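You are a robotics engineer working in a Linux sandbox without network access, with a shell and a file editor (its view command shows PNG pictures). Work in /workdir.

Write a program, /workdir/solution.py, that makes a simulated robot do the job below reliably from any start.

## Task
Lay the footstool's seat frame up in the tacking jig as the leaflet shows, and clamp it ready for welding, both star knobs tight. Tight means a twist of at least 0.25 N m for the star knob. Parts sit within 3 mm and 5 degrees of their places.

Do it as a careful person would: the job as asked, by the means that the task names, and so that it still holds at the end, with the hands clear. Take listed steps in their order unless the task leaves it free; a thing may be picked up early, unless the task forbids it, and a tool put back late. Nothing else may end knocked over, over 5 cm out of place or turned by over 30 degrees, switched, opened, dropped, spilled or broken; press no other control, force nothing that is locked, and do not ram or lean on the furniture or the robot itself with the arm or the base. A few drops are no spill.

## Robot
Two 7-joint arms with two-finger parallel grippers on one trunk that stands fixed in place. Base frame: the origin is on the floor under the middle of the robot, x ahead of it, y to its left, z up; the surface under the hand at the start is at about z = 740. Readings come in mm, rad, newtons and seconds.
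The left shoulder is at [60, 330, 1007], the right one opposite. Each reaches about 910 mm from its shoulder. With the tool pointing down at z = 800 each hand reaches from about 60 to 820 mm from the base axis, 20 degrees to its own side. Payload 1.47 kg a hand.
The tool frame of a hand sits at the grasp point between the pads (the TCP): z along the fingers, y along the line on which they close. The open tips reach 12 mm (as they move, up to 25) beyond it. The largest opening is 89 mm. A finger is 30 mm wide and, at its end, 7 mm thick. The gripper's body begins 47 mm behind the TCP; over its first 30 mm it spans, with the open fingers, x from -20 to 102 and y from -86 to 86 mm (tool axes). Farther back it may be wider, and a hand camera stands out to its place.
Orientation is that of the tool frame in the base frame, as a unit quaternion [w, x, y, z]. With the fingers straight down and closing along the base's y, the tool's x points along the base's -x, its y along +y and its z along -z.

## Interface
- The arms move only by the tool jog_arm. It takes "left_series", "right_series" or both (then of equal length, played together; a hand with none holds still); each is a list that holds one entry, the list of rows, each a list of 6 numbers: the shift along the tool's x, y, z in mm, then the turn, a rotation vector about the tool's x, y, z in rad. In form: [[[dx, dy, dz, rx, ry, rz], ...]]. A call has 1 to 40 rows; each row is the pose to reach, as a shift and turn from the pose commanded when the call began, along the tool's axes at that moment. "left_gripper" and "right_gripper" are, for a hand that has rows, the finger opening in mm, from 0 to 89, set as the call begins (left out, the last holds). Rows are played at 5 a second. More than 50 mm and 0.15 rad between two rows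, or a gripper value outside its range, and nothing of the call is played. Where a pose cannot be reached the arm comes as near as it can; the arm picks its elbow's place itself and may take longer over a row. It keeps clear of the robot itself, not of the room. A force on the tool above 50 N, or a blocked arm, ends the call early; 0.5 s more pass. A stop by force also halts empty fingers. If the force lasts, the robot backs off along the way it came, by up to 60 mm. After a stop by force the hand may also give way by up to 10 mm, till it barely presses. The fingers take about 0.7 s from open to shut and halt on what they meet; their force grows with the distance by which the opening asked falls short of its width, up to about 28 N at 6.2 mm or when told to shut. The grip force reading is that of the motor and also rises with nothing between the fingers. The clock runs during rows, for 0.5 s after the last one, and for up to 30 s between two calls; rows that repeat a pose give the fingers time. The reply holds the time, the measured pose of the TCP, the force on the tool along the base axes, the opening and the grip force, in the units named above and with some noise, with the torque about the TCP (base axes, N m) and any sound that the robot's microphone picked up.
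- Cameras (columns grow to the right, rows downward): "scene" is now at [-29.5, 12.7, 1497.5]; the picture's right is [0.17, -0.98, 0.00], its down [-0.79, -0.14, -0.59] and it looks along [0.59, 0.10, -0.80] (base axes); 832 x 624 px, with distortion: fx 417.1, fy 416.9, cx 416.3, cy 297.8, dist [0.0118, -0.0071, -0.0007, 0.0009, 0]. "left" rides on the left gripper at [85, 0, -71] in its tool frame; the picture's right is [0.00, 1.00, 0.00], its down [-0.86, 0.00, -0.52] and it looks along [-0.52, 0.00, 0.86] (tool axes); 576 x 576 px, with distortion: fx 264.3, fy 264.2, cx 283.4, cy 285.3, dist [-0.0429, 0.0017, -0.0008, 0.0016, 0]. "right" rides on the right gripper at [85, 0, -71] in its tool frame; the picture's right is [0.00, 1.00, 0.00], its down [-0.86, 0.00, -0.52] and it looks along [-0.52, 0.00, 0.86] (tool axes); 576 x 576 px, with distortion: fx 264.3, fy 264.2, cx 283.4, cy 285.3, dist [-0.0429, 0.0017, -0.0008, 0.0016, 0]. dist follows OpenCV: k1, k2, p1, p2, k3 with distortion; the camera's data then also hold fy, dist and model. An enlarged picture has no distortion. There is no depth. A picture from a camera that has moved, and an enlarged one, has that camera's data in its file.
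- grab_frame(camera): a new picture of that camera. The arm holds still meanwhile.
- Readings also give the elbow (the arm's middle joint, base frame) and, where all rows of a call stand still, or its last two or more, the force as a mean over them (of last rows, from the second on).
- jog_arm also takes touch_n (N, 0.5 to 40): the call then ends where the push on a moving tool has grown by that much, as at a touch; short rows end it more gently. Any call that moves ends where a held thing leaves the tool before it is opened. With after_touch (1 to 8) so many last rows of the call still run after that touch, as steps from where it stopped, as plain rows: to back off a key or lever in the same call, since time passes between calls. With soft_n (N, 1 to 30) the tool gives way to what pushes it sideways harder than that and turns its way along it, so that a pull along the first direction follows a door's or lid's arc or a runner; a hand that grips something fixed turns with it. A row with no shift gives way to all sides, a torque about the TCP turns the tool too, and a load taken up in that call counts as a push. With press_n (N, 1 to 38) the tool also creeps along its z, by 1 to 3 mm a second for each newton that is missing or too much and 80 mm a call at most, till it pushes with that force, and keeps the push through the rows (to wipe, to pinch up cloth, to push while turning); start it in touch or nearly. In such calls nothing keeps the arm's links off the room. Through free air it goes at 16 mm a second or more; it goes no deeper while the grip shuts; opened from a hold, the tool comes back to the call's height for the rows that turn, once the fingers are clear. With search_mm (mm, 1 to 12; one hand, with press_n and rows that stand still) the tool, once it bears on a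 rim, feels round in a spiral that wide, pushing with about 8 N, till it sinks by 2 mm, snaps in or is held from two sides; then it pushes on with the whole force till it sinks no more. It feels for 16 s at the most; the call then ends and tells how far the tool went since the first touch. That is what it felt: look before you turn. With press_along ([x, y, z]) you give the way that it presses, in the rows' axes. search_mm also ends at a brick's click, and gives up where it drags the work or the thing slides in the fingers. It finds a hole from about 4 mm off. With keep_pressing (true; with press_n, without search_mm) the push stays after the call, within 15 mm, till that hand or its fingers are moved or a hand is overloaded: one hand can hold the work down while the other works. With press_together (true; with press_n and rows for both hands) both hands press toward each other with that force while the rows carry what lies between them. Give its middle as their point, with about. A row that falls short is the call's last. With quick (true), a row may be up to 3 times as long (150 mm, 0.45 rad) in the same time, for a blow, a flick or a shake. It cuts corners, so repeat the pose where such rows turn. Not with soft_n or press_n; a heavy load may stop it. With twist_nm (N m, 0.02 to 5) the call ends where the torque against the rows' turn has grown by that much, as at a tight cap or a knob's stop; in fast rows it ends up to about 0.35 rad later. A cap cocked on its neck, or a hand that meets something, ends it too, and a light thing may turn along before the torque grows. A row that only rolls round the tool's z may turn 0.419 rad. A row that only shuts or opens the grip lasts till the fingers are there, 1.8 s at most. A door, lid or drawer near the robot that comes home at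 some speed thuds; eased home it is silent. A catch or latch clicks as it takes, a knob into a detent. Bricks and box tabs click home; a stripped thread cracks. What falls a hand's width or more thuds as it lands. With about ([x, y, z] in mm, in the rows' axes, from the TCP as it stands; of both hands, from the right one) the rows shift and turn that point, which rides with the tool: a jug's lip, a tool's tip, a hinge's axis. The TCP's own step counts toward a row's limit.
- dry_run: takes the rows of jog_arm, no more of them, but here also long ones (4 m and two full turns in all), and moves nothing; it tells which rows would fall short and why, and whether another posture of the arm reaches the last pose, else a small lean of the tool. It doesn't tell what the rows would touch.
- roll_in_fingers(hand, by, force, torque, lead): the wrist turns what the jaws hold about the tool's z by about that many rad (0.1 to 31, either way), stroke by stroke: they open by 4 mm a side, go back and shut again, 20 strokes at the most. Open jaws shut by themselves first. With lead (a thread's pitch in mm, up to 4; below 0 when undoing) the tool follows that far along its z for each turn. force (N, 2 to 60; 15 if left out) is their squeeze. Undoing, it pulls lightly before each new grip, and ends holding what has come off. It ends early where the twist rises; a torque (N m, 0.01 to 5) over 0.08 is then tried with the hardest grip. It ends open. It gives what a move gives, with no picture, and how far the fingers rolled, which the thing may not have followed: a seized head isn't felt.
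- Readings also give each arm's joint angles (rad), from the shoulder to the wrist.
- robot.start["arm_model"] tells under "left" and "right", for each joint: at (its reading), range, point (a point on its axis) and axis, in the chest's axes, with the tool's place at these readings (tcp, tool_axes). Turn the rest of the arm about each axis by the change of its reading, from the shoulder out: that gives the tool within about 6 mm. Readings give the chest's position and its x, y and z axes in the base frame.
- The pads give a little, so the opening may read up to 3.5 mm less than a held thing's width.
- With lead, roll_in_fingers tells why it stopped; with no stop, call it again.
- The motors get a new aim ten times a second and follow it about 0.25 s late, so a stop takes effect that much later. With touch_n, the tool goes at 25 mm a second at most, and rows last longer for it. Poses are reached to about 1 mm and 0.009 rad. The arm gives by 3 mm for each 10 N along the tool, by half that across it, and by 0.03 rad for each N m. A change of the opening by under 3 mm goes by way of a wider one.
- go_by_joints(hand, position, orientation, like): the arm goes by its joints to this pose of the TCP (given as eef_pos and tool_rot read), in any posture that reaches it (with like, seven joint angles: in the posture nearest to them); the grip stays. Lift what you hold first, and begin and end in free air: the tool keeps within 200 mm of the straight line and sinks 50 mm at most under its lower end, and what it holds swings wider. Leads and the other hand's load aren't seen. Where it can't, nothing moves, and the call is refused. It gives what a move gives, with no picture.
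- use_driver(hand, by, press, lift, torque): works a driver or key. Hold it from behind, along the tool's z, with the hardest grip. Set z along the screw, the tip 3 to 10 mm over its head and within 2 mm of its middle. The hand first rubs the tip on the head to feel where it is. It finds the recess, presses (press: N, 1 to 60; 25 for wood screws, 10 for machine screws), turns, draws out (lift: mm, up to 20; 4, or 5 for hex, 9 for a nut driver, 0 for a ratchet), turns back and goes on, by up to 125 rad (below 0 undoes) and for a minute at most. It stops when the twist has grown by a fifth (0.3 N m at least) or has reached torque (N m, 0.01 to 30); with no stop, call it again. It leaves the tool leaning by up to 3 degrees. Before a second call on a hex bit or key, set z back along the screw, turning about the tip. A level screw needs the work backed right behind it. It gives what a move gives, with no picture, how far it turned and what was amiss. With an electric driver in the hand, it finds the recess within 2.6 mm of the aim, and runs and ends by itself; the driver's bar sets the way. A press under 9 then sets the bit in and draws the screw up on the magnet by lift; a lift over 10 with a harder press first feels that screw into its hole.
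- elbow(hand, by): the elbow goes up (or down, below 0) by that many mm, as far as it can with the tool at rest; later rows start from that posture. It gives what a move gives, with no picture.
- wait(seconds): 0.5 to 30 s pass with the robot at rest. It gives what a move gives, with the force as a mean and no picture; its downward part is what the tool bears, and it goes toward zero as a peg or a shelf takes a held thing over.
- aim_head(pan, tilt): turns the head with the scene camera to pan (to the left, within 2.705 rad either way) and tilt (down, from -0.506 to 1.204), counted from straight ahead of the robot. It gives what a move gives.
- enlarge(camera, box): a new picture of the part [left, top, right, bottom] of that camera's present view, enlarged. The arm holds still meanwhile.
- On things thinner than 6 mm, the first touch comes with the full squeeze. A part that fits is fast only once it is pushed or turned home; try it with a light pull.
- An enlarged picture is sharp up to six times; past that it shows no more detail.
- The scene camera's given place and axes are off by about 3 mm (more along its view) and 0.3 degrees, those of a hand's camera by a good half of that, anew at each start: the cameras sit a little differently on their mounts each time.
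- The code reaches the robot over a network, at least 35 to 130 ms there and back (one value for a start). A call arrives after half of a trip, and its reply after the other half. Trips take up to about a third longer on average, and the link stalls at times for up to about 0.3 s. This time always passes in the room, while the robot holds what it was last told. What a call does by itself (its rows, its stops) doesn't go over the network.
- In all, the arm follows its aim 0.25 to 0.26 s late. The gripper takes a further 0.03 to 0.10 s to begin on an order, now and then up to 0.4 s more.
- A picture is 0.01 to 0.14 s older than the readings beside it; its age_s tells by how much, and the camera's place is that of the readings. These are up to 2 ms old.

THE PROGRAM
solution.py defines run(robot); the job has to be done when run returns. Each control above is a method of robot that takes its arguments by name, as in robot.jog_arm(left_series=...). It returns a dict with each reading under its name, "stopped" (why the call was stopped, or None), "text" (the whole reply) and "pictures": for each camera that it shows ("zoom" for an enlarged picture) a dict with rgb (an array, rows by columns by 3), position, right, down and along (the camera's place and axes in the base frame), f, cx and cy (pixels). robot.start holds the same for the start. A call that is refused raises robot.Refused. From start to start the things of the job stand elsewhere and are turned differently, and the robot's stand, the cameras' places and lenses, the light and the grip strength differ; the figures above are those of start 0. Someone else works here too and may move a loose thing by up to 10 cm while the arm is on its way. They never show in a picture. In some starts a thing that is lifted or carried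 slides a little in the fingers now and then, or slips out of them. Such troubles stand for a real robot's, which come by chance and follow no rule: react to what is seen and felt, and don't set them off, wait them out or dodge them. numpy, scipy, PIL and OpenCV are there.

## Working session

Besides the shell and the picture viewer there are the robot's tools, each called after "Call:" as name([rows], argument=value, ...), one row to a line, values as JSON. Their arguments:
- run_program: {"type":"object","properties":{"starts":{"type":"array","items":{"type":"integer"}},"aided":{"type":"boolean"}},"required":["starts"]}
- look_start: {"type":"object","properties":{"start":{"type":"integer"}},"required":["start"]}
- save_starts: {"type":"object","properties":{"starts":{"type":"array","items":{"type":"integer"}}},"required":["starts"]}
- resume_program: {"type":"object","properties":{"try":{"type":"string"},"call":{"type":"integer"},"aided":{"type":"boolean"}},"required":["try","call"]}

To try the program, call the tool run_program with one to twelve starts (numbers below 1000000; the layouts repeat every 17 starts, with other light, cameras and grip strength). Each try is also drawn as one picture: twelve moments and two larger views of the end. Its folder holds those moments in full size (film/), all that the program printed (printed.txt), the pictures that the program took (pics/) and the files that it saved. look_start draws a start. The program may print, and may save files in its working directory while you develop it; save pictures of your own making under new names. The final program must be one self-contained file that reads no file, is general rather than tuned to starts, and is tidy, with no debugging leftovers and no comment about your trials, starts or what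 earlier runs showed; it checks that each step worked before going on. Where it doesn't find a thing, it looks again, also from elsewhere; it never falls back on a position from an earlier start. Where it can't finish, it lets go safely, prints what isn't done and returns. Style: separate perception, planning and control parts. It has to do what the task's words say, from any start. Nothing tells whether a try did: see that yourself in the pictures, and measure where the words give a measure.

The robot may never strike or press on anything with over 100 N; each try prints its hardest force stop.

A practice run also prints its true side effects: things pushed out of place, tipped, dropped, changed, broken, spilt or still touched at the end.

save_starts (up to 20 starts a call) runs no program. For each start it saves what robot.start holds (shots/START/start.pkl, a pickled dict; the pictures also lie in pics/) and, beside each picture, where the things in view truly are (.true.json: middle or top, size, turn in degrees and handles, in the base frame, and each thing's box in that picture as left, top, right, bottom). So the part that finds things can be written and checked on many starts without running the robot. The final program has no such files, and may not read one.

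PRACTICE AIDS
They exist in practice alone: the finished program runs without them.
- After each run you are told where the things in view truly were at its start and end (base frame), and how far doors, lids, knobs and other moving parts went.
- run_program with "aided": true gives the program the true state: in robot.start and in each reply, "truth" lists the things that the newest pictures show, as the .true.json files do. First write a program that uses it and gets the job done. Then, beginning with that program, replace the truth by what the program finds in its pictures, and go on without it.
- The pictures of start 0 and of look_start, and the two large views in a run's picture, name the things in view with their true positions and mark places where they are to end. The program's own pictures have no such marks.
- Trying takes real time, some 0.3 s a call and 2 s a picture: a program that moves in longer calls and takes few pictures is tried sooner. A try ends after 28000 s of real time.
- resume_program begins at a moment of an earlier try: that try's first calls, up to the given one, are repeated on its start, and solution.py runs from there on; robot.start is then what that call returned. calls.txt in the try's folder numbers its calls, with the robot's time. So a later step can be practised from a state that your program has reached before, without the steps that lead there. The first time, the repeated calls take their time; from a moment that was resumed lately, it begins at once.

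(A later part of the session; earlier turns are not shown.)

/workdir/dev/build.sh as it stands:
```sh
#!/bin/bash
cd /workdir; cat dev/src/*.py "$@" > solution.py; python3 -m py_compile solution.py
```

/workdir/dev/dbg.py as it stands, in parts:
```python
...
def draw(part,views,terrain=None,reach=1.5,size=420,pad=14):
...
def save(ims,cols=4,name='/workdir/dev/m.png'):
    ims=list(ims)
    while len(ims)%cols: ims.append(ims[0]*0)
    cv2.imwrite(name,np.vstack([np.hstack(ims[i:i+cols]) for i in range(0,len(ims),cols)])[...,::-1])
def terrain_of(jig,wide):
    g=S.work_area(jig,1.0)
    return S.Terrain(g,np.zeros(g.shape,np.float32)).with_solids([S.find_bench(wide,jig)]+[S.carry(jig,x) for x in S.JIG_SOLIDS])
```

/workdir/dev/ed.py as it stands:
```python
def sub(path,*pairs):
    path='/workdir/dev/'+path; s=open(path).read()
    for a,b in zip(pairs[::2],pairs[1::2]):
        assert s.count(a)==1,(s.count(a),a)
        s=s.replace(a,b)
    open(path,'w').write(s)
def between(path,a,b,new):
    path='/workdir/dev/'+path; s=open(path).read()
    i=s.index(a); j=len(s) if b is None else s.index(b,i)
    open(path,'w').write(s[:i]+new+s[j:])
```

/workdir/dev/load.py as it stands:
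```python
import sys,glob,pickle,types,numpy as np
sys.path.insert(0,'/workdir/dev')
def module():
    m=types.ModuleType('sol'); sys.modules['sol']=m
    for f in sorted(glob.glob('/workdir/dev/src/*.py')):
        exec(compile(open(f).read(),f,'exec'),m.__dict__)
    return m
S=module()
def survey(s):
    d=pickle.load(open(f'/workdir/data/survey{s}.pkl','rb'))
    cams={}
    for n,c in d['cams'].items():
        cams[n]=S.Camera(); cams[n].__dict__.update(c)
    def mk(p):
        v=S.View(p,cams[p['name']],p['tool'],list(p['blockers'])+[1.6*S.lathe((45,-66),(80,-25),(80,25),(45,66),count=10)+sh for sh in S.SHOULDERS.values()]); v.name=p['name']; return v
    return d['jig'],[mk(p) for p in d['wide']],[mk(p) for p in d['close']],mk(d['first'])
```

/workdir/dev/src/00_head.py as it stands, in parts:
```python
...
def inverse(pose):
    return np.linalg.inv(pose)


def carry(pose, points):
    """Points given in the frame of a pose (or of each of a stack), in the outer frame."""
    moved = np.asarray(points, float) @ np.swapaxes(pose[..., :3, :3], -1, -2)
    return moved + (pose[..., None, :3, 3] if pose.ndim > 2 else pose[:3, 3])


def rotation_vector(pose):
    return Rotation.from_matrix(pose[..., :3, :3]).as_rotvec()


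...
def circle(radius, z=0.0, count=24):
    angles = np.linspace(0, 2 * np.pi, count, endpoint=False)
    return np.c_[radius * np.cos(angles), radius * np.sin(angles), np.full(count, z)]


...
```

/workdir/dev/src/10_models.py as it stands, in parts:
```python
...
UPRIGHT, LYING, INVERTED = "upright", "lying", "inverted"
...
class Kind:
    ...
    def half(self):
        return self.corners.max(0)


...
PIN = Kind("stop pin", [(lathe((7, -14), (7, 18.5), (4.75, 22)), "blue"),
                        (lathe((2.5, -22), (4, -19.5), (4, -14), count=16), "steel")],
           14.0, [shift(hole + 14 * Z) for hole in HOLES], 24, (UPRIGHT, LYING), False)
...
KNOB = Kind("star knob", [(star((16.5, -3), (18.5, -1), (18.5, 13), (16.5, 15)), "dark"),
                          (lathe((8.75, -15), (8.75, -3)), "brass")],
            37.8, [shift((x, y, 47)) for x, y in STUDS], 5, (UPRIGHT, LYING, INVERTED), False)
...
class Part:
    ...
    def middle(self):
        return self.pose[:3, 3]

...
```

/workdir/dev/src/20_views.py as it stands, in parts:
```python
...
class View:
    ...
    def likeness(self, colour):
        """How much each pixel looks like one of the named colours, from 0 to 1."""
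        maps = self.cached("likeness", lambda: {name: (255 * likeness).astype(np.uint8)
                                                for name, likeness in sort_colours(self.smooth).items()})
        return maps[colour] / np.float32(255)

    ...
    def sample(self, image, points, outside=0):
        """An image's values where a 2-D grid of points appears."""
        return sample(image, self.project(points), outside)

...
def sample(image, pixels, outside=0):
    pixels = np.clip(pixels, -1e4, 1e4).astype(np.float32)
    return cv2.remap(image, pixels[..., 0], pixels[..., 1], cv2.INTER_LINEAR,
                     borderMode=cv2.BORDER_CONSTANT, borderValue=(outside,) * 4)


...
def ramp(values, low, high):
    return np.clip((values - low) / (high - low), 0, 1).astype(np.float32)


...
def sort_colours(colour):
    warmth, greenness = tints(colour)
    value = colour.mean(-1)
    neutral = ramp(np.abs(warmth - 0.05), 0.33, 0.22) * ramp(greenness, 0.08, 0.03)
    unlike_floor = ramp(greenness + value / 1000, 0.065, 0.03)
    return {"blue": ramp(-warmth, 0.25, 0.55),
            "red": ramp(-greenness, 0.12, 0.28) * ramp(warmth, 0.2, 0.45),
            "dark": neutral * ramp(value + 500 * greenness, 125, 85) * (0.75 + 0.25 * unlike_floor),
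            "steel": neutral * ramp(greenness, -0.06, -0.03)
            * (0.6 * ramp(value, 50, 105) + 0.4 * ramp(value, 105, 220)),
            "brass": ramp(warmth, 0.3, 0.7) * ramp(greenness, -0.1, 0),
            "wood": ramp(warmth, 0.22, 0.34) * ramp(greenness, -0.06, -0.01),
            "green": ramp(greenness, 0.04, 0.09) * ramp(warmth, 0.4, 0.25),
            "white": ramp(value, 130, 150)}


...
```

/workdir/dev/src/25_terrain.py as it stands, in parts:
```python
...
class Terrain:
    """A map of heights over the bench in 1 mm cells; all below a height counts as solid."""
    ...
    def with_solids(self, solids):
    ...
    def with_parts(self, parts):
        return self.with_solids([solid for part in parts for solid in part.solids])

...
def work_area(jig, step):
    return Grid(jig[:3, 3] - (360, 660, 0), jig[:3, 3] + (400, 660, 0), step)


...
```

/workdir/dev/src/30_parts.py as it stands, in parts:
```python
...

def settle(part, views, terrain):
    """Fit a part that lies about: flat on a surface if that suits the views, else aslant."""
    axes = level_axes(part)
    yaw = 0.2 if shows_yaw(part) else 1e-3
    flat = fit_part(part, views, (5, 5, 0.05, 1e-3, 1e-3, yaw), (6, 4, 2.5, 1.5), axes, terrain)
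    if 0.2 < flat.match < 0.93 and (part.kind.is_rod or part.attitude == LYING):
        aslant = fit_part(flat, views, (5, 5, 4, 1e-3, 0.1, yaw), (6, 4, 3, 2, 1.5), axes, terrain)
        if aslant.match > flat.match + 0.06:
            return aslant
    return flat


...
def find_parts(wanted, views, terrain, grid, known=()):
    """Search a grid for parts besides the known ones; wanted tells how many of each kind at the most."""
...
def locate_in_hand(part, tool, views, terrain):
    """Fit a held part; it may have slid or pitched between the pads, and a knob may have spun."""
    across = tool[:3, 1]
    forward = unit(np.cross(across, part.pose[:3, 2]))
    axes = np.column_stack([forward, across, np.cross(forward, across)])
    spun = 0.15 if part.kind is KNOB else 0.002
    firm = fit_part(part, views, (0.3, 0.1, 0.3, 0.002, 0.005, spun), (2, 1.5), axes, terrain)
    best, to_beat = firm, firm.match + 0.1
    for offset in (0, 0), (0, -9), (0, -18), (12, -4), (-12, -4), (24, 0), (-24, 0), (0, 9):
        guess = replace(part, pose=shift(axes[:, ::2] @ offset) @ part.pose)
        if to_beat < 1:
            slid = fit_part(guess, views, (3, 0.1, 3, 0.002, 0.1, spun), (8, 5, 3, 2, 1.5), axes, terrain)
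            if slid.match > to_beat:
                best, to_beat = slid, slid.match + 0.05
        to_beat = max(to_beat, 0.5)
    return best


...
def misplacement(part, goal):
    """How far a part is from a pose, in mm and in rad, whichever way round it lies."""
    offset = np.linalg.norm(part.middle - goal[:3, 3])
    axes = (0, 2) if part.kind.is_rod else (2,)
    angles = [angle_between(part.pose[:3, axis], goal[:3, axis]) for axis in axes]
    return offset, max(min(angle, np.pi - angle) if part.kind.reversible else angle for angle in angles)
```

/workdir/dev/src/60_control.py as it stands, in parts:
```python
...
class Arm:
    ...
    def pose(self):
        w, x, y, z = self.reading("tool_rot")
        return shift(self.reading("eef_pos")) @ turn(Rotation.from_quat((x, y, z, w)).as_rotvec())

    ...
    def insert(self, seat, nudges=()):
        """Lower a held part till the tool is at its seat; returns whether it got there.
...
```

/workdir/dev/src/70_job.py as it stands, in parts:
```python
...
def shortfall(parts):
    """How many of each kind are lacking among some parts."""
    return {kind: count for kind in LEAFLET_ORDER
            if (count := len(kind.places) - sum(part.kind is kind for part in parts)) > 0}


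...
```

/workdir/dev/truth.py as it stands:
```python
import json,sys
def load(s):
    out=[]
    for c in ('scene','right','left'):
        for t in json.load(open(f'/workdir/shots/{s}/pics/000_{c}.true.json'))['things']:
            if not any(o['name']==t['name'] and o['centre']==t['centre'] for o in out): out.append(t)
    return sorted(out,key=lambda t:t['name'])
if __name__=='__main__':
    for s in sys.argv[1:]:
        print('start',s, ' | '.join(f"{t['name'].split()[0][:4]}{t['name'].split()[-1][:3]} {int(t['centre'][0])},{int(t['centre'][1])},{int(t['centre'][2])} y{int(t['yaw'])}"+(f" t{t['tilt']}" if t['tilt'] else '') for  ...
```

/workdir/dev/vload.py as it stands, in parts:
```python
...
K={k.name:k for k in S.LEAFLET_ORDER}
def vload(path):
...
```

View /tmp/a.png

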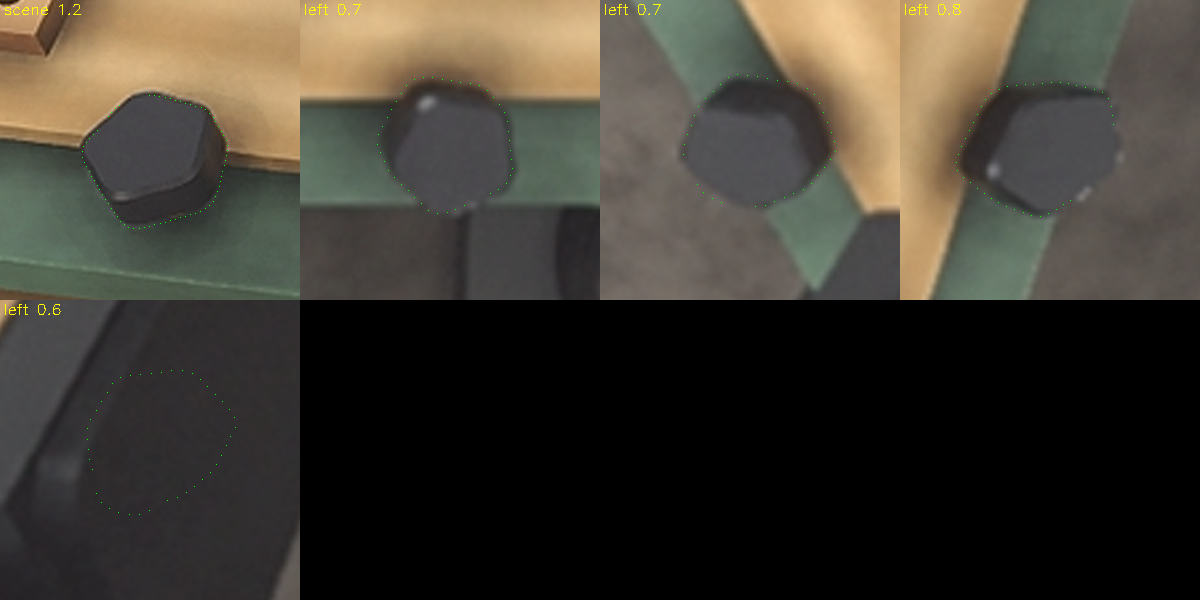

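```bash
cd /workdir/dev && cat > /tmp/e.py <<'EOF'
import sys; sys.path.insert(0,'/workdir/dev')
from ed import *
sub('src/30_parts.py',
'''def settle(part, views, terrain):''',
'''def rate_way_up(knob, views):
    """How well the views agree that a standing knob has its brass boss on top, or underneath."""
    top = knob.middle + circle(6.5, KNOB.half[2])[None]
    brass = [view.sample(view.likeness("brass"), top).mean() for view in views
             if view.sample(view.free, top).all()]
    share = ramp(np.median(brass), 0.1, 0.6) if brass else 0.0
    return share if knob.attitude == INVERTED else 1 - share


def settle(part, views, terrain):''',
'''    if 0.2 < flat.match < 0.93 and''',
'''    if part.kind is KNOB and part.attitude != LYING:
        flat.match *= 0.5 + 0.5 * rate_way_up(flat, views)
    if 0.2 < flat.match < 0.93 and''')
EOF
python3 /tmp/e.py; python3 t10.py 1 3 8 10 11; ls ../runs/014_start25/*stock*; cat > t23.py <<'EOF'
from vload import *
import glob
d=vload(sorted(glob.glob('/workdir/runs/014_start25/*stock.pkl'))[-1]); jig=d['jig']; V=d['views']
ter=terrain_of(jig,V); known=[p for p in d['parts'] if p.kind is not S.KNOB or p.place is not None]
print(S.shortfall(known))
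for p in S.find_parts({S.KNOB:2},V,ter,S.work_area(jig,2.5),known):
    print(p.middle.round(1),p.attitude,round(p.match,2),S.rate_way_up(p,V))
    top=p.middle+S.circle(6.5,15)[None]; print([round(float(v.sample(v.likeness('brass'),top).mean()),2) for v in V if v.sample(v.free,top).all()])
EOF
python3 t23.py
```

```text
1 19 9s n19 std [0.34 0.29 0.34] worst star knob 0.81 thin [1.0, 1.0, 1.0] d 0.4 
3 19 11s n19 std [0.61 0.32 0.38] worst star knob 0.87 thin [1.0, 0.99, 0.99] d 0.5 
8 19 12s n19 std [0.44 0.35 0.22] worst star knob 0.88 thin [1.0, 1.0, 1.0] d 0.6 
10 19 13s n19 std [0.13 0.2  0.21] worst leg socket 0.83 thin [1.0, 1.0, 0.99] d 0.9 
11 19 12s n19 std [0.35 0.28 0.19] worst star knob 0.79 thin [1.0, 1.0, 0.99] d 0.4 
../runs/014_start25/v048_stock.pkl
../runs/014_start25/v141_stock.pkl
../runs/014_start25/v301_stock.pkl
../runs/014_start25/v337_stock.pkl
../runs/014_start25/v475_stock.pkl
../runs/014_start25/v573_stock.pkl
../runs/014_start25/v606_stock.pkl
../runs/014_start25/v639_stock.pkl
../runs/014_start25/v672_stock.pkl
../runs/014_start25/v754_stock.pkl
{Kind(name='star knob', pieces=[(array([[ 1.50000000e+01,  0.00000000e+00, -3.00000000e+00],
       [ 1.52492559e+01,  2.41524487e+00, -3.00000000e+00],
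       [ 1.56924325e+01,  5.09878041e+00, -3.00000000e+00],
       [ 1.56466628e+01,  7.97237289e+00, -3.00000000e+00],
       [ 1.45623059e+01,  1.05801345e+01, -3.00000000e+00],
       [ 1.24172619e+01,  1.24172619e+01, -3.00000000e+00],
       [ 9.69845666e+00,  1.33487804e+01, -3.00000000e+00],
       [ 7.00931360e+00,  1.37565525e+01, -3.00000000e+00],
       [ 4.63525492e+00,  1.42658477e+01, -3.00000000e+00],
       [ 2.41524487e+00,  1.52492559e+01, -3.00000000e+00],
       [ 1.01033361e-15,  1.65000000e+01, -3.00000000e+00],
       [-2.74709248e+00,  1.73444593e+01, -3.00000000e+00],
       [-5.56230590e+00,  1.71190173e+01, -3.00000000e+00],
       [-7.97237289e+00,  1.56466628e+01, -3.00000000e+00],
       [-9.69845666e+00,  1.33487804e+01, -3.00000000e+00],
       [-1.09172619e+01,  1.09172619e+01, -3.00000000e+00],
       [-1.21352549e+01,  8.81677878e+00, -3.00000000e+00],
       [-1.37565525e+01,  7.00931360e+00, -3.00000000e+00],
       [-1.56924325e+01,  5.09878041e+00, -3.00000000e+00],
       [-1.73444593e+01,  2.74709248e+00, -3.00000000e+00],
       [-1.80000000e+01,  2.20436424e-15, -3.00000000e+00],
       [-1.73444593e+01, -2.74709248e+00, -3.00000000e+00],
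       [-1.56924325e+01, -5.09878041e+00, -3.00000000e+00],
       [-1.37565525e+01, -7.00931360e+00, -3.00000000e+00],
       [-1.21352549e+01, -8.81677878e+00, -3.00000000e+00],
       [-1.09172619e+01, -1.09172619e+01, -3.00000000e+00],
       [-9.69845666e+00, -1.33487804e+01, -3.00000000e+00],
       [-7.97237289e+00, -1.56466628e+01, -3.00000000e+00],
       [-5.56230590e+00, -1.71190173e+01, -3.00000000e+00],
       [-2.74709248e+00, -1.73444593e+01, -3.00000000e+00],
       [-3.03100083e-15, -1.65000000e+01, -3.00000000e+00],
       [ 2.41524487e+00, -1.52492559e+01, -3.00000000e+00],
       [ 4.63525492e+00, -1.42658477e+01, -3.00000000e+00],
       [ 7.00931360e+00, -1.37565525e+01, -3.00000000e+00],
       [ 9.69845666e+00, -1.33487804e+01, -3.00000000e+00],
       [ 1.24172619e+01, -1.24172619e+01, -3.00000000e+00],
       [ 1.45623059e+01, -1.05801345e+01, -3.00000000e+00],
       [ 1.56466628e+01, -7.97237289e+00, -3.00000000e+00],
       [ 1.56924325e+01, -5.09878041e+00, -3.00000000e+00],
       [ 1.52492559e+01, -2.41524487e+00, -3.00000000e+00],
       [ 1.70000000e+01,  0.00000000e+00, -1.00000000e+00],
       [ 1.72246326e+01,  2.72811380e+00, -1.00000000e+00],
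       [ 1.75945456e+01,  5.71681440e+00, -1.00000000e+00],
       [ 1.74286758e+01,  8.88035389e+00, -1.00000000e+00],
       [ 1.61803399e+01,  1.17557050e+01, -1.00000000e+00],
       [ 1.38314755e+01,  1.38314755e+01, -1.00000000e+00],
       [ 1.08740272e+01,  1.49668144e+01, -1.00000000e+00],
       [ 7.91729460e+00,  1.55385656e+01, -1.00000000e+00],
       [ 5.25328890e+00,  1.61679608e+01, -1.00000000e+00],
       [ 2.72811380e+00,  1.72246326e+01, -1.00000000e+00],
       [ 1.13279829e-15,  1.85000000e+01, -1.00000000e+00],
       [-3.05996141e+00,  1.93198360e+01, -1.00000000e+00],
       [-6.18033989e+00,  1.90211303e+01, -1.00000000e+00],
       [-8.88035389e+00,  1.74286758e+01, -1.00000000e+00],
       [-1.08740272e+01,  1.49668144e+01, -1.00000000e+00],
       [-1.23314755e+01,  1.23314755e+01, -1.00000000e+00],
       [-1.37532889e+01,  9.99234929e+00, -1.00000000e+00],
       [-1.55385656e+01,  7.91729460e+00, -1.00000000e+00],
       [-1.75945456e+01,  5.71681440e+00, -1.00000000e+00],
       [-1.93198360e+01,  3.05996141e+00, -1.00000000e+00],
       [-2.00000000e+01,  2.44929360e-15, -1.00000000e+00],
       [-1.93198360e+01, -3.05996141e+00, -1.00000000e+00],
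       [-1.75945456e+01, -5.71681440e+00, -1.00000000e+00],
       [-1.55385656e+01, -7.91729460e+00, -1.00000000e+00],
       [-1.37532889e+01, -9.99234929e+00, -1.00000000e+00],
       [-1.23314755e+01, -1.23314755e+01, -1.00000000e+00],
       [-1.08740272e+01, -1.49668144e+01, -1.00000000e+00],
       [-8.88035389e+00, -1.74286758e+01, -1.00000000e+00],
       [-6.18033989e+00, -1.90211303e+01, -1.00000000e+00],
       [-3.05996141e+00, -1.93198360e+01, -1.00000000e+00],
       [-3.39839487e-15, -1.85000000e+01, -1.00000000e+00],
       [ 2.72811380e+00, -1.72246326e+01, -1.00000000e+00],
       [ 5.25328890e+00, -1.61679608e+01, -1.00000000e+00],
       [ 7.91729460e+00, -1.55385656e+01, -1.00000000e+00],
       [ 1.08740272e+01, -1.49668144e+01, -1.00000000e+00],
       [ 1.38314755e+01, -1.38314755e+01, -1.00000000e+00],
       [ 1.61803399e+01, -1.17557050e+01, -1.00000000e+00],
       [ 1.74286758e+01, -8.88035389e+00, -1.00000000e+00],
       [ 1.75945456e+01, -5.71681440e+00, -1.00000000e+00],
       [ 1.72246326e+01, -2.72811380e+00, -1.00000000e+00],
       [ 1.70000000e+01,  0.00000000e+00,  1.30000000e+01],
       [ 1.72246326e+01,  2.72811380e+00,  1.30000000e+01],
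       [ 1.75945456e+01,  5.71681440e+00,  1.30000000e+01],
       [ 1.74286758e+01,  8.88035389e+00,  1.30000000e+01],
       [ 1.61803399e+01,  1.17557050e+01,  1.30000000e+01],
       [ 1.38314755e+01,  1.38314755e+01,  1.30000000e+01],
       [ 1.08740272e+01,  1.49668144e+01,  1.30000000e+01],
       [ 7.91729460e+00,  1.55385656e+01,  1.30000000e+01],
       [ 5.25328890e+00,  1.61679608e+01,  1.30000000e+01],
       [ 2.72811380e+00,  1.72246326e+01,  1.30000000e+01],
       [ 1.13279829e-15,  1.85000000e+01,  1.30000000e+01],
       [-3.05996141e+00,  1.93198360e+01,  1.30000000e+01],
       [-6.18033989e+00,  1.90211303e+01,  1.30000000e+01],
       [-8.88035389e+00,  1.74286758e+01,  1.30000000e+01],
       [-1.08740272e+01,  1.49668144e+01,  1.30000000e+01],
       [-1.23314755e+01,  1.23314755e+01,  1.30000000e+01],
       [-1.37532889e+01,  9.99234929e+00,  1.30000000e+01],
       [-1.55385656e+01,  7.91729460e+00,  1.30000000e+01],
       [-1.75945456e+01,  5.71681440e+00,  1.30000000e+01],
       [-1.93198360e+01,  3.05996141e+00,  1.30000000e+01],
       [-2.00000000e+01,  2.44929360e-15,  1.30000000e+01],
       [-1.93198360e+01, -3.05996141e+00,  1.30000000e+01],
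       [-1.75945456e+01, -5.71681440e+00,  1.30000000e+01],
       [-1.55385656e+01, -7.91729460e+00,  1.30000000e+01],
       [-1.37532889e+01, -9.99234929e+00,  1.30000000e+01],
       [-1.23314755e+01, -1.23314755e+01,  1.30000000e+01],
       [-1.08740272e+01, -1.49668144e+01,  1.30000000e+01],
       [-8.88035389e+00, -1.74286758e+01,  1.30000000e+01],
       [-6.18033989e+00, -1.90211303e+01,  1.30000000e+01],
       [-3.05996141e+00, -1.93198360e+01,  1.30000000e+01],
       [-3.39839487e-15, -1.85000000e+01,  1.30000000e+01],
       [ 2.72811380e+00, -1.72246326e+01,  1.30000000e+01],
       [ 5.25328890e+00, -1.61679608e+01,  1.30000000e+01],
       [ 7.91729460e+00, -1.55385656e+01,  1.30000000e+01],
       [ 1.08740272e+01, -1.49668144e+01,  1.30000000e+01],
       [ 1.38314755e+01, -1.38314755e+01,  1.30000000e+01],
       [ 1.61803399e+01, -1.17557050e+01,  1.30000000e+01],
       [ 1.74286758e+01, -8.88035389e+00,  1.30000000e+01],
       [ 1.75945456e+01, -5.71681440e+00,  1.30000000e+01],
       [ 1.72246326e+01, -2.72811380e+00,  1.30000000e+01],
       [ 1.50000000e+01,  0.00000000e+00,  1.50000000e+01],
       [ 1.52492559e+01,  2.41524487e+00,  1.50000000e+01],
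       [ 1.56924325e+01,  5.09878041e+00,  1.50000000e+01],
       [ 1.56466628e+01,  7.97237289e+00,  1.50000000e+01],
       [ 1.45623059e+01,  1.05801345e+01,  1.50000000e+01],
       [ 1.24172619e+01,  1.24172619e+01,  1.50000000e+01],
       [ 9.69845666e+00,  1.33487804e+01,  1.50000000e+01],
       [ 7.00931360e+00,  1.37565525e+01,  1.50000000e+01],
       [ 4.63525492e+00,  1.42658477e+01,  1.50000000e+01],
       [ 2.41524487e+00,  1.52492559e+01,  1.50000000e+01],
       [ 1.01033361e-15,  1.65000000e+01,  1.50000000e+01],
       [-2.74709248e+00,  1.73444593e+01,  1.50000000e+01],
       [-5.56230590e+00,  1.71190173e+01,  1.50000000e+01],
       [-7.97237289e+00,  1.56466628e+01,  1.50000000e+01],
       [-9.69845666e+00,  1.33487804e+01,  1.50000000e+01],
       [-1.09172619e+01,  1.09172619e+01,  1.50000000e+01],
       [-1.21352549e+01,  8.81677878e+00,  1.50000000e+01],
       [-1.37565525e+01,  7.00931360e+00,  1.50000000e+01],
       [-1.56924325e+01,  5.09878041e+00,  1.50000000e+01],
       [-1.73444593e+01,  2.74709248e+00,  1.50000000e+01],
       [-1.80000000e+01,  2.20436424e-15,  1.50000000e+01],
       [-1.73444593e+01, -2.74709248e+00,  1.50000000e+01],
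       [-1.56924325e+01, -5.09878041e+00,  1.50000000e+01],
       [-1.37565525e+01, -7.00931360e+00,  1.50000000e+01],
       [-1.21352549e+01, -8.81677878e+00,  1.50000000e+01],
       [-1.09172619e+01, -1.09172619e+01,  1.50000000e+01],
       [-9.69845666e+00, -1.33487804e+01,  1.50000000e+01],
       [-7.97237289e+00, -1.56466628e+01,  1.50000000e+01],
       [-5.56230590e+00, -1.71190173e+01,  1.50000000e+01],
       [-2.74709248e+00, -1.73444593e+01,  1.50000000e+01],
       [-3.03100083e-15, -1.65000000e+01,  1.50000000e+01],
       [ 2.41524487e+00, -1.52492559e+01,  1.50000000e+01],
       [ 4.63525492e+00, -1.42658477e+01,  1.50000000e+01],
       [ 7.00931360e+00, -1.37565525e+01,  1.50000000e+01],
       [ 9.69845666e+00, -1.33487804e+01,  1.50000000e+01],
       [ 1.24172619e+01, -1.24172619e+01,  1.50000000e+01],
       [ 1.45623059e+01, -1.05801345e+01,  1.50000000e+01],
       [ 1.56466628e+01, -7.97237289e+00,  1.50000000e+01],
       [ 1.56924325e+01, -5.09878041e+00,  1.50000000e+01],
       [ 1.52492559e+01, -2.41524487e+00,  1.50000000e+01]]), 'dark'), (array([[ 8.75000000e+00,  0.00000000e+00, -1.50000000e+01],
       [ 8.45185098e+00,  2.26466664e+00, -1.50000000e+01],
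       [ 7.57772228e+00,  4.37500000e+00, -1.50000000e+01],
       [ 6.18718434e+00,  6.18718434e+00, -1.50000000e+01],
       [ 4.37500000e+00,  7.57772228e+00, -1.50000000e+01],
       [ 2.26466664e+00,  8.45185098e+00, -1.50000000e+01],
       [ 5.35782975e-16,  8.75000000e+00, -1.50000000e+01],
       [-2.26466664e+00,  8.45185098e+00, -1.50000000e+01],
       [-4.37500000e+00,  7.57772228e+00, -1.50000000e+01],
       [-6.18718434e+00,  6.18718434e+00, -1.50000000e+01],
       [-7.57772228e+00,  4.37500000e+00, -1.50000000e+01],
       [-8.45185098e+00,  2.26466664e+00, -1.50000000e+01],
       [-8.75000000e+00,  1.07156595e-15, -1.50000000e+01],
       [-8.45185098e+00, -2.26466664e+00, -1.50000000e+01],
       [-7.57772228e+00, -4.37500000e+00, -1.50000000e+01],
       [-6.18718434e+00, -6.18718434e+00, -1.50000000e+01],
       [-4.37500000e+00, -7.57772228e+00, -1.50000000e+01],
       [-2.26466664e+00, -8.45185098e+00, -1.50000000e+01],
       [-1.60734892e-15, -8.75000000e+00, -1.50000000e+01],
       [ 2.26466664e+00, -8.45185098e+00, -1.50000000e+01],
       [ 4.37500000e+00, -7.57772228e+00, -1.50000000e+01],
       [ 6.18718434e+00, -6.18718434e+00, -1.50000000e+01],
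       [ 7.57772228e+00, -4.37500000e+00, -1.50000000e+01],
       [ 8.45185098e+00, -2.26466664e+00, -1.50000000e+01],
       [ 8.75000000e+00,  0.00000000e+00, -3.00000000e+00],
       [ 8.45185098e+00,  2.26466664e+00, -3.00000000e+00],
       [ 7.57772228e+00,  4.37500000e+00, -3.00000000e+00],
       [ 6.18718434e+00,  6.18718434e+00, -3.00000000e+00],
       [ 4.37500000e+00,  7.57772228e+00, -3.00000000e+00],
       [ 2.26466664e+00,  8.45185098e+00, -3.00000000e+00],
       [ 5.35782975e-16,  8.75000000e+00, -3.00000000e+00],
       [-2.26466664e+00,  8.45185098e+00, -3.00000000e+00],
       [-4.37500000e+00,  7.57772228e+00, -3.00000000e+00],
       [-6.18718434e+00,  6.18718434e+00, -3.00000000e+00],
       [-7.57772228e+00,  4.37500000e+00, -3.00000000e+00],
       [-8.45185098e+00,  2.26466664e+00, -3.00000000e+00],
       [-8.75000000e+00,  1.07156595e-15, -3.00000000e+00],
       [-8.45185098e+00, -2.26466664e+00, -3.00000000e+00],
       [-7.57772228e+00, -4.37500000e+00, -3.00000000e+00],
       [-6.18718434e+00, -6.18718434e+00, -3.00000000e+00],
       [-4.37500000e+00, -7.57772228e+00, -3.00000000e+00],
       [-2.26466664e+00, -8.45185098e+00, -3.00000000e+00],
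       [-1.60734892e-15, -8.75000000e+00, -3.00000000e+00],
       [ 2.26466664e+00, -8.45185098e+00, -3.00000000e+00],
       [ 4.37500000e+00, -7.57772228e+00, -3.00000000e+00],
       [ 6.18718434e+00, -6.18718434e+00, -3.00000000e+00],
       [ 7.57772228e+00, -4.37500000e+00, -3.00000000e+00],
       [ 8.45185098e+00, -2.26466664e+00, -3.00000000e+00]]), 'brass')], width=37.8, places=[array([[  1.,   0.,   0.,   0.],
       [  0.,   1.,   0., -78.],
       [  0.,   0.,   1.,  47.],
       [  0.,   0.,   0.,   1.]]), array([[ 1.,  0.,  0.,  0.],
       [ 0.,  1.,  0., 78.],
       [ 0.,  0.,  1., 47.],
       [ 0.,  0.,  0.,  1.]])], repeats=5, attitudes=('upright', 'lying', 'inverted'), reversible=False, face=None): 1}
[590.5 603.6 755. ] inverted 0.9 1.0
[0.8, 1.0, 0.18, 0.94]
```

```bash
cd /workdir/dev && cat > t24.py <<'EOF'
from vload import *
import glob,time
np.set_printoptions(precision=1,suppress=True)
n=0;t0=time.time();ms={}
for f in sorted(glob.glob(sys.argv[1])):
    d=vload(f); jig=d['jig']; V=d['views']; k=K[d['kind']]
    g=S.work_area(jig,1.0)
    guess=S.Part(k,d['guess'])
    ter=S.Terrain(g,np.zeros(g.shape,np.float32)).with_solids([S.carry(jig,x) for x in S.JIG_SOLIDS]).with_parts([p for p in d['parts'] if p.place is not None])
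    r=S.locate_in_hand(guess,d['tool'],V,ter); n+=1
    dd=(r.middle-guess.middle)@d['tool'][:3,:3]; ms.setdefault(k.name,[]).append(r.match)
    if np.abs(dd).max()>1.5 or r.match<0.5: print(f[14:],k.name,round(r.match,2),dd,np.degrees(S.rotation_vector(r.pose@S.inverse(guess.pose))@d['tool'][:3,:3]),'old',(d['fit'][:3,3]-guess.middle)@d['tool'][:3,:3])
print(n,round(time.time()-t0),{k:(round(min(v),2),round(float(np.median(v)),2)) for k,v in ms.items()})
EOF
python3 t24.py '/workdir/runs/014_*/v*_hand.pkl'
```

```text
014_start18/v088_hand.pkl stop pin 0.39 [0.  0.  0.2] [-0. -0.  0.] old [0.  0.  0.2]
014_start19/v101_hand.pkl stop pin 0.37 [-0.  -0.   0.1] [-0.  0. -0.] old [-0.  -0.   0.1]
014_start20/v071_hand.pkl stop pin 0.59 [ 4.  -0.  -0.6] [  0.  -17.5   0. ] old [ 0.1 -0.   0. ]
014_start20/v504_hand.pkl star knob 0.9 [ 1.3  0.3 -3.1] [-0.  -0.1  0.1] old [ 1.3  0.3 -3.1]
014_start21/v091_hand.pkl stop pin 0.89 [ 3.7 -0.1 13.5] [ 0.  -0.1 -0. ] old [ 2.4 -0.   5.4]
014_start21/v101_hand.pkl stop pin 0.86 [1.4 0.  2. ] [-0.   2.5  0. ] old [1.5 0.  2. ]
014_start25/v528_hand.pkl clamp bar 1.0 [-0.7  0.3  3.4] [ 0.  -1.4  0. ] old [-0.7  0.3  3.4]
86 11 {'stop pin': (0.37, 0.73), 'long tube': (0.96, 0.97), 'short tube': (0.67, 0.87), 'thin tube': (0.67, 0.89), 'leg socket': (0.7, 0.89), 'clamp bar': (0.98, 1.0), 'star knob': (0.51, 0.82)}
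```

```bash
cd /workdir/dev && grep -n -A8 "^\[6[0-9] \|^\[71 " ../runs/014_start20/log.txt | head -24; cat > t23.py <<'EOF'
from vload import *
ims=[]
for f in ('014_start20/v071','014_start18/v088','014_start19/v101'):
    d=vload(f'/workdir/runs/{f}_hand.pkl'); jig=d['jig']; V=d['views']; k=K[d['kind']]
    g=S.work_area(jig,1.0); guess=S.Part(k,d['guess'])
    ter=S.Terrain(g,np.zeros(g.shape,np.float32)).with_solids([S.carry(jig,x) for x in S.JIG_SOLIDS])
    r=S.locate_in_hand(guess,d['tool'],V,ter)
    ims+=draw(guess,V,ter,size=300)+draw(r,V,ter,size=300)
save(ims,4,'/tmp/a.png')
EOF
python3 t23.py
```

```text
32:[60 129] MOVE stop pin [393.0, 74.0, 772.0] > 0 left c0.2 lean 0/0 open 24.0
33:[63 141]   key 4.82 times; it has an f, cx and cy of its own 
34:[63 141]   loose m1.00 d [0.4, -0.4, -0.0] deg [0.0, 0.0, 0.0]
35:[67 148]   grip 14.0 27.8 F [0.8, 0.4, -0.5]
36-[70 153]   key 2.98 times; it has an f, cx and cy of its own 
37:[71 153]   key 5.94 times; it has an f, cx and cy of its own 
38:[71 153]   hand m0.44 d [0.1, -0.0, 0.0] deg [0.0, -0.1, 0.0]
39-[76 162]   feel False err [0.1, -0.5, 1.5] 4N
40-[79 166]   key 5.16 times; it has an f, cx and cy of its own 
41-[80 166]   key 5.88 times; it has an f, cx and cy of its own 
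42-[80 166]   seat m1.00 d [0.4, -0.8, 0.7] deg [-0.0, -0.1, -0.0]
43-[80 166] MOVE stop pin [411.0, 270.0, 772.0] > 3 left c0.3 lean 10/10 open 24.0
44-[82 171]   key 4.77 times; it has an f, cx and cy of its own 
45-[82 171]   loose m0.99 d [0.4, -0.5, -0.0] deg [0.0, 0.0, -0.0]
46-[86 178]   grip 13.9 27.9 F [1.0, -0.3, 0.1]
```

View /tmp/a.png

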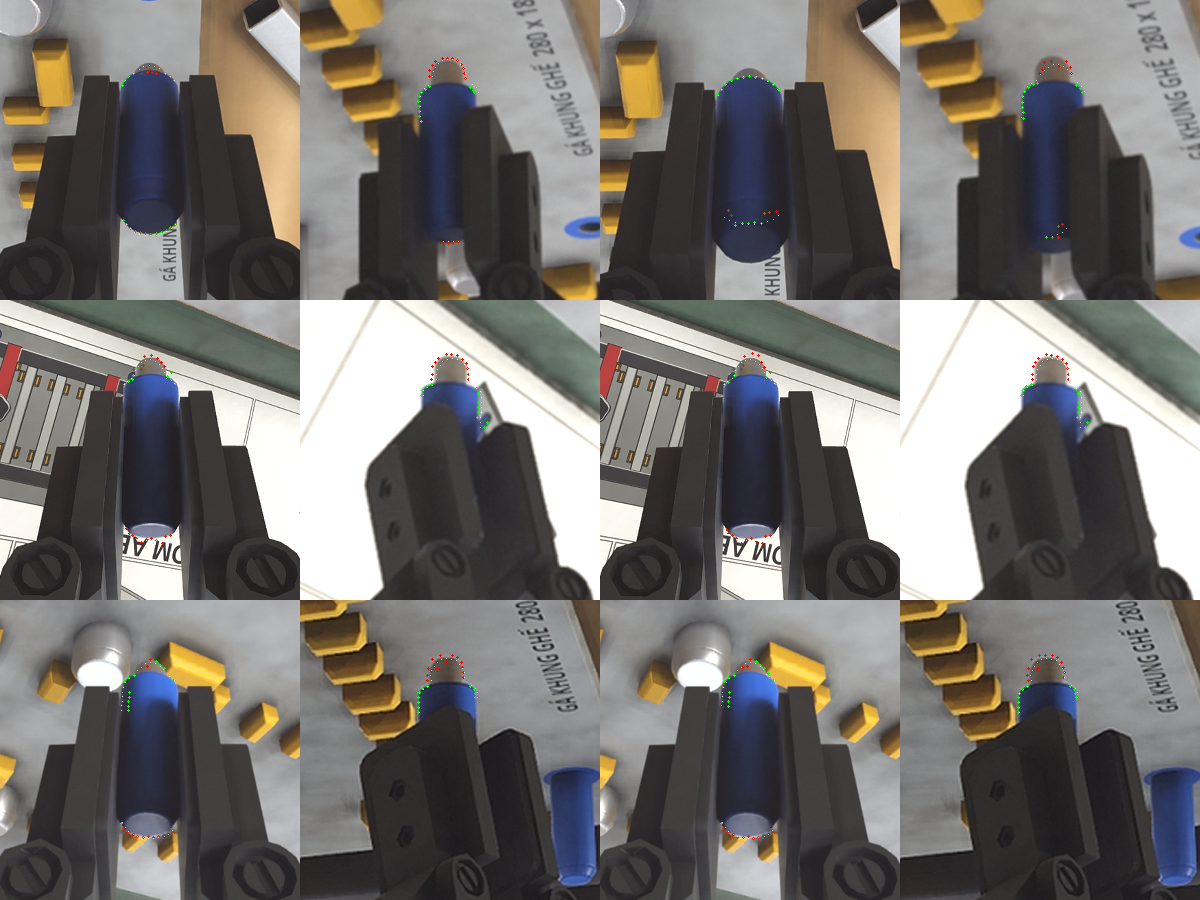

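```bash
cd /workdir/dev && cat > /tmp/e.py <<'EOF'
import sys; sys.path.insert(0,'/workdir/dev')
from ed import *
sub('src/20_views.py',
'''            "brass": ramp''','''            "chrome": ramp(np.abs(warmth - 0.2), 0.5, 0.35) * ramp(value, 30, 60),
            "brass": ramp''')
sub('src/10_models.py','''count=16), "steel")''','''count=16), "chrome")''')
sub('src/30_parts.py',
'''            if slid.match > to_beat:
                best, to_beat = slid, slid.match + 0.05
''','''            merit = slid.match - 0.4 * misplacement(slid, part.pose)[1]
            if merit > to_beat:
                best, to_beat = slid, merit + 0.05
''')
EOF
python3 /tmp/e.py; python3 t24.py '/workdir/runs/01[0-4]_*/v*_hand.pkl'; python3 t10.py 1 3 6 8 13 14 16
```

```text
010_start0/v112_hand.pkl stop pin 0.89 [ 0.2 -0.   2.8] [  0. -14.   0.] old [ 0.3 -0.1  2.7]
010_start0/v205_hand.pkl stop pin 0.41 [0.2 0.  0.1] [-0.   0.1  0. ] old [ 7.7  0.  -3. ]
010_start5/v066_hand.pkl stop pin 0.23 [-0.   0.  -0.1] [0. 0. 0.] old [ 0.5  0.1 -0.4]
010_start5/v154_hand.pkl stop pin 0.65 [-5.7 -0.1  9.8] [-0.  -5.1  0. ] old [-2.  -0.2  5.6]
010_start5/v171_hand.pkl stop pin 0.49 [0.3 0.  0.2] [-0.   0.1  0. ] old [-2.5  0.   4.7]
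014_start20/v504_hand.pkl star knob 0.9 [ 1.3  0.3 -3.1] [-0.  -0.1  0.1] old [ 1.3  0.3 -3.1]
014_start21/v091_hand.pkl stop pin 0.87 [ 3.7 -0.1 13.5] [ 0.  0. -0.] old [ 2.4 -0.   5.4]
014_start21/v101_hand.pkl stop pin 0.86 [1.4 0.  2.1] [-0.   2.8  0. ] old [1.5 0.  2. ]
014_start25/v528_hand.pkl clamp bar 1.0 [-0.7  0.3  3.4] [ 0.  -1.4  0. ] old [-0.7  0.3  3.4]
118 16 {'stop pin': (0.23, 0.79), 'long tube': (0.96, 0.97), 'short tube': (0.58, 0.84), 'thin tube': (0.67, 0.89), 'leg socket': (0.67, 0.89), 'clamp bar': (0.94, 1.0), 'star knob': (0.51, 0.82)}
1 19 15s n19 std [0.34 0.29 0.34] worst star knob 0.81 thin [1.0, 1.0, 1.0] d 0.4 
3 19 13s n19 std [0.61 0.32 0.38] worst star knob 0.87 thin [1.0, 0.99, 0.99] d 0.5 
6 19 13s n19 std [0.6  0.24 0.2 ] worst leg socket 0.74 thin [1.0, 0.99, 0.99] d 0.4 
8 19 13s n19 std [0.45 0.32 0.21] worst star knob 0.88 thin [1.0, 1.0, 1.0] d 0.6 
13 19 14s n19 std [0.2  0.35 0.21] worst leg socket 0.89 thin [1.0, 1.0, 0.99] d 0.9 
14 19 13s n19 std [0.33 0.31 0.22] worst leg socket 0.87 thin [1.0, 1.0, 0.99] d 0.4 
16 19 14s n19 std [0.42 0.21 0.22] worst leg socket 0.92 thin [1.0, 1.0, 1.0] d 0.5 
```

```bash
cd /workdir && rm -rf runs/*/pics runs/00[2-9]* runs/01[1-3]* && bash dev/build.sh dev/log.py
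```

```text
(no output)
```

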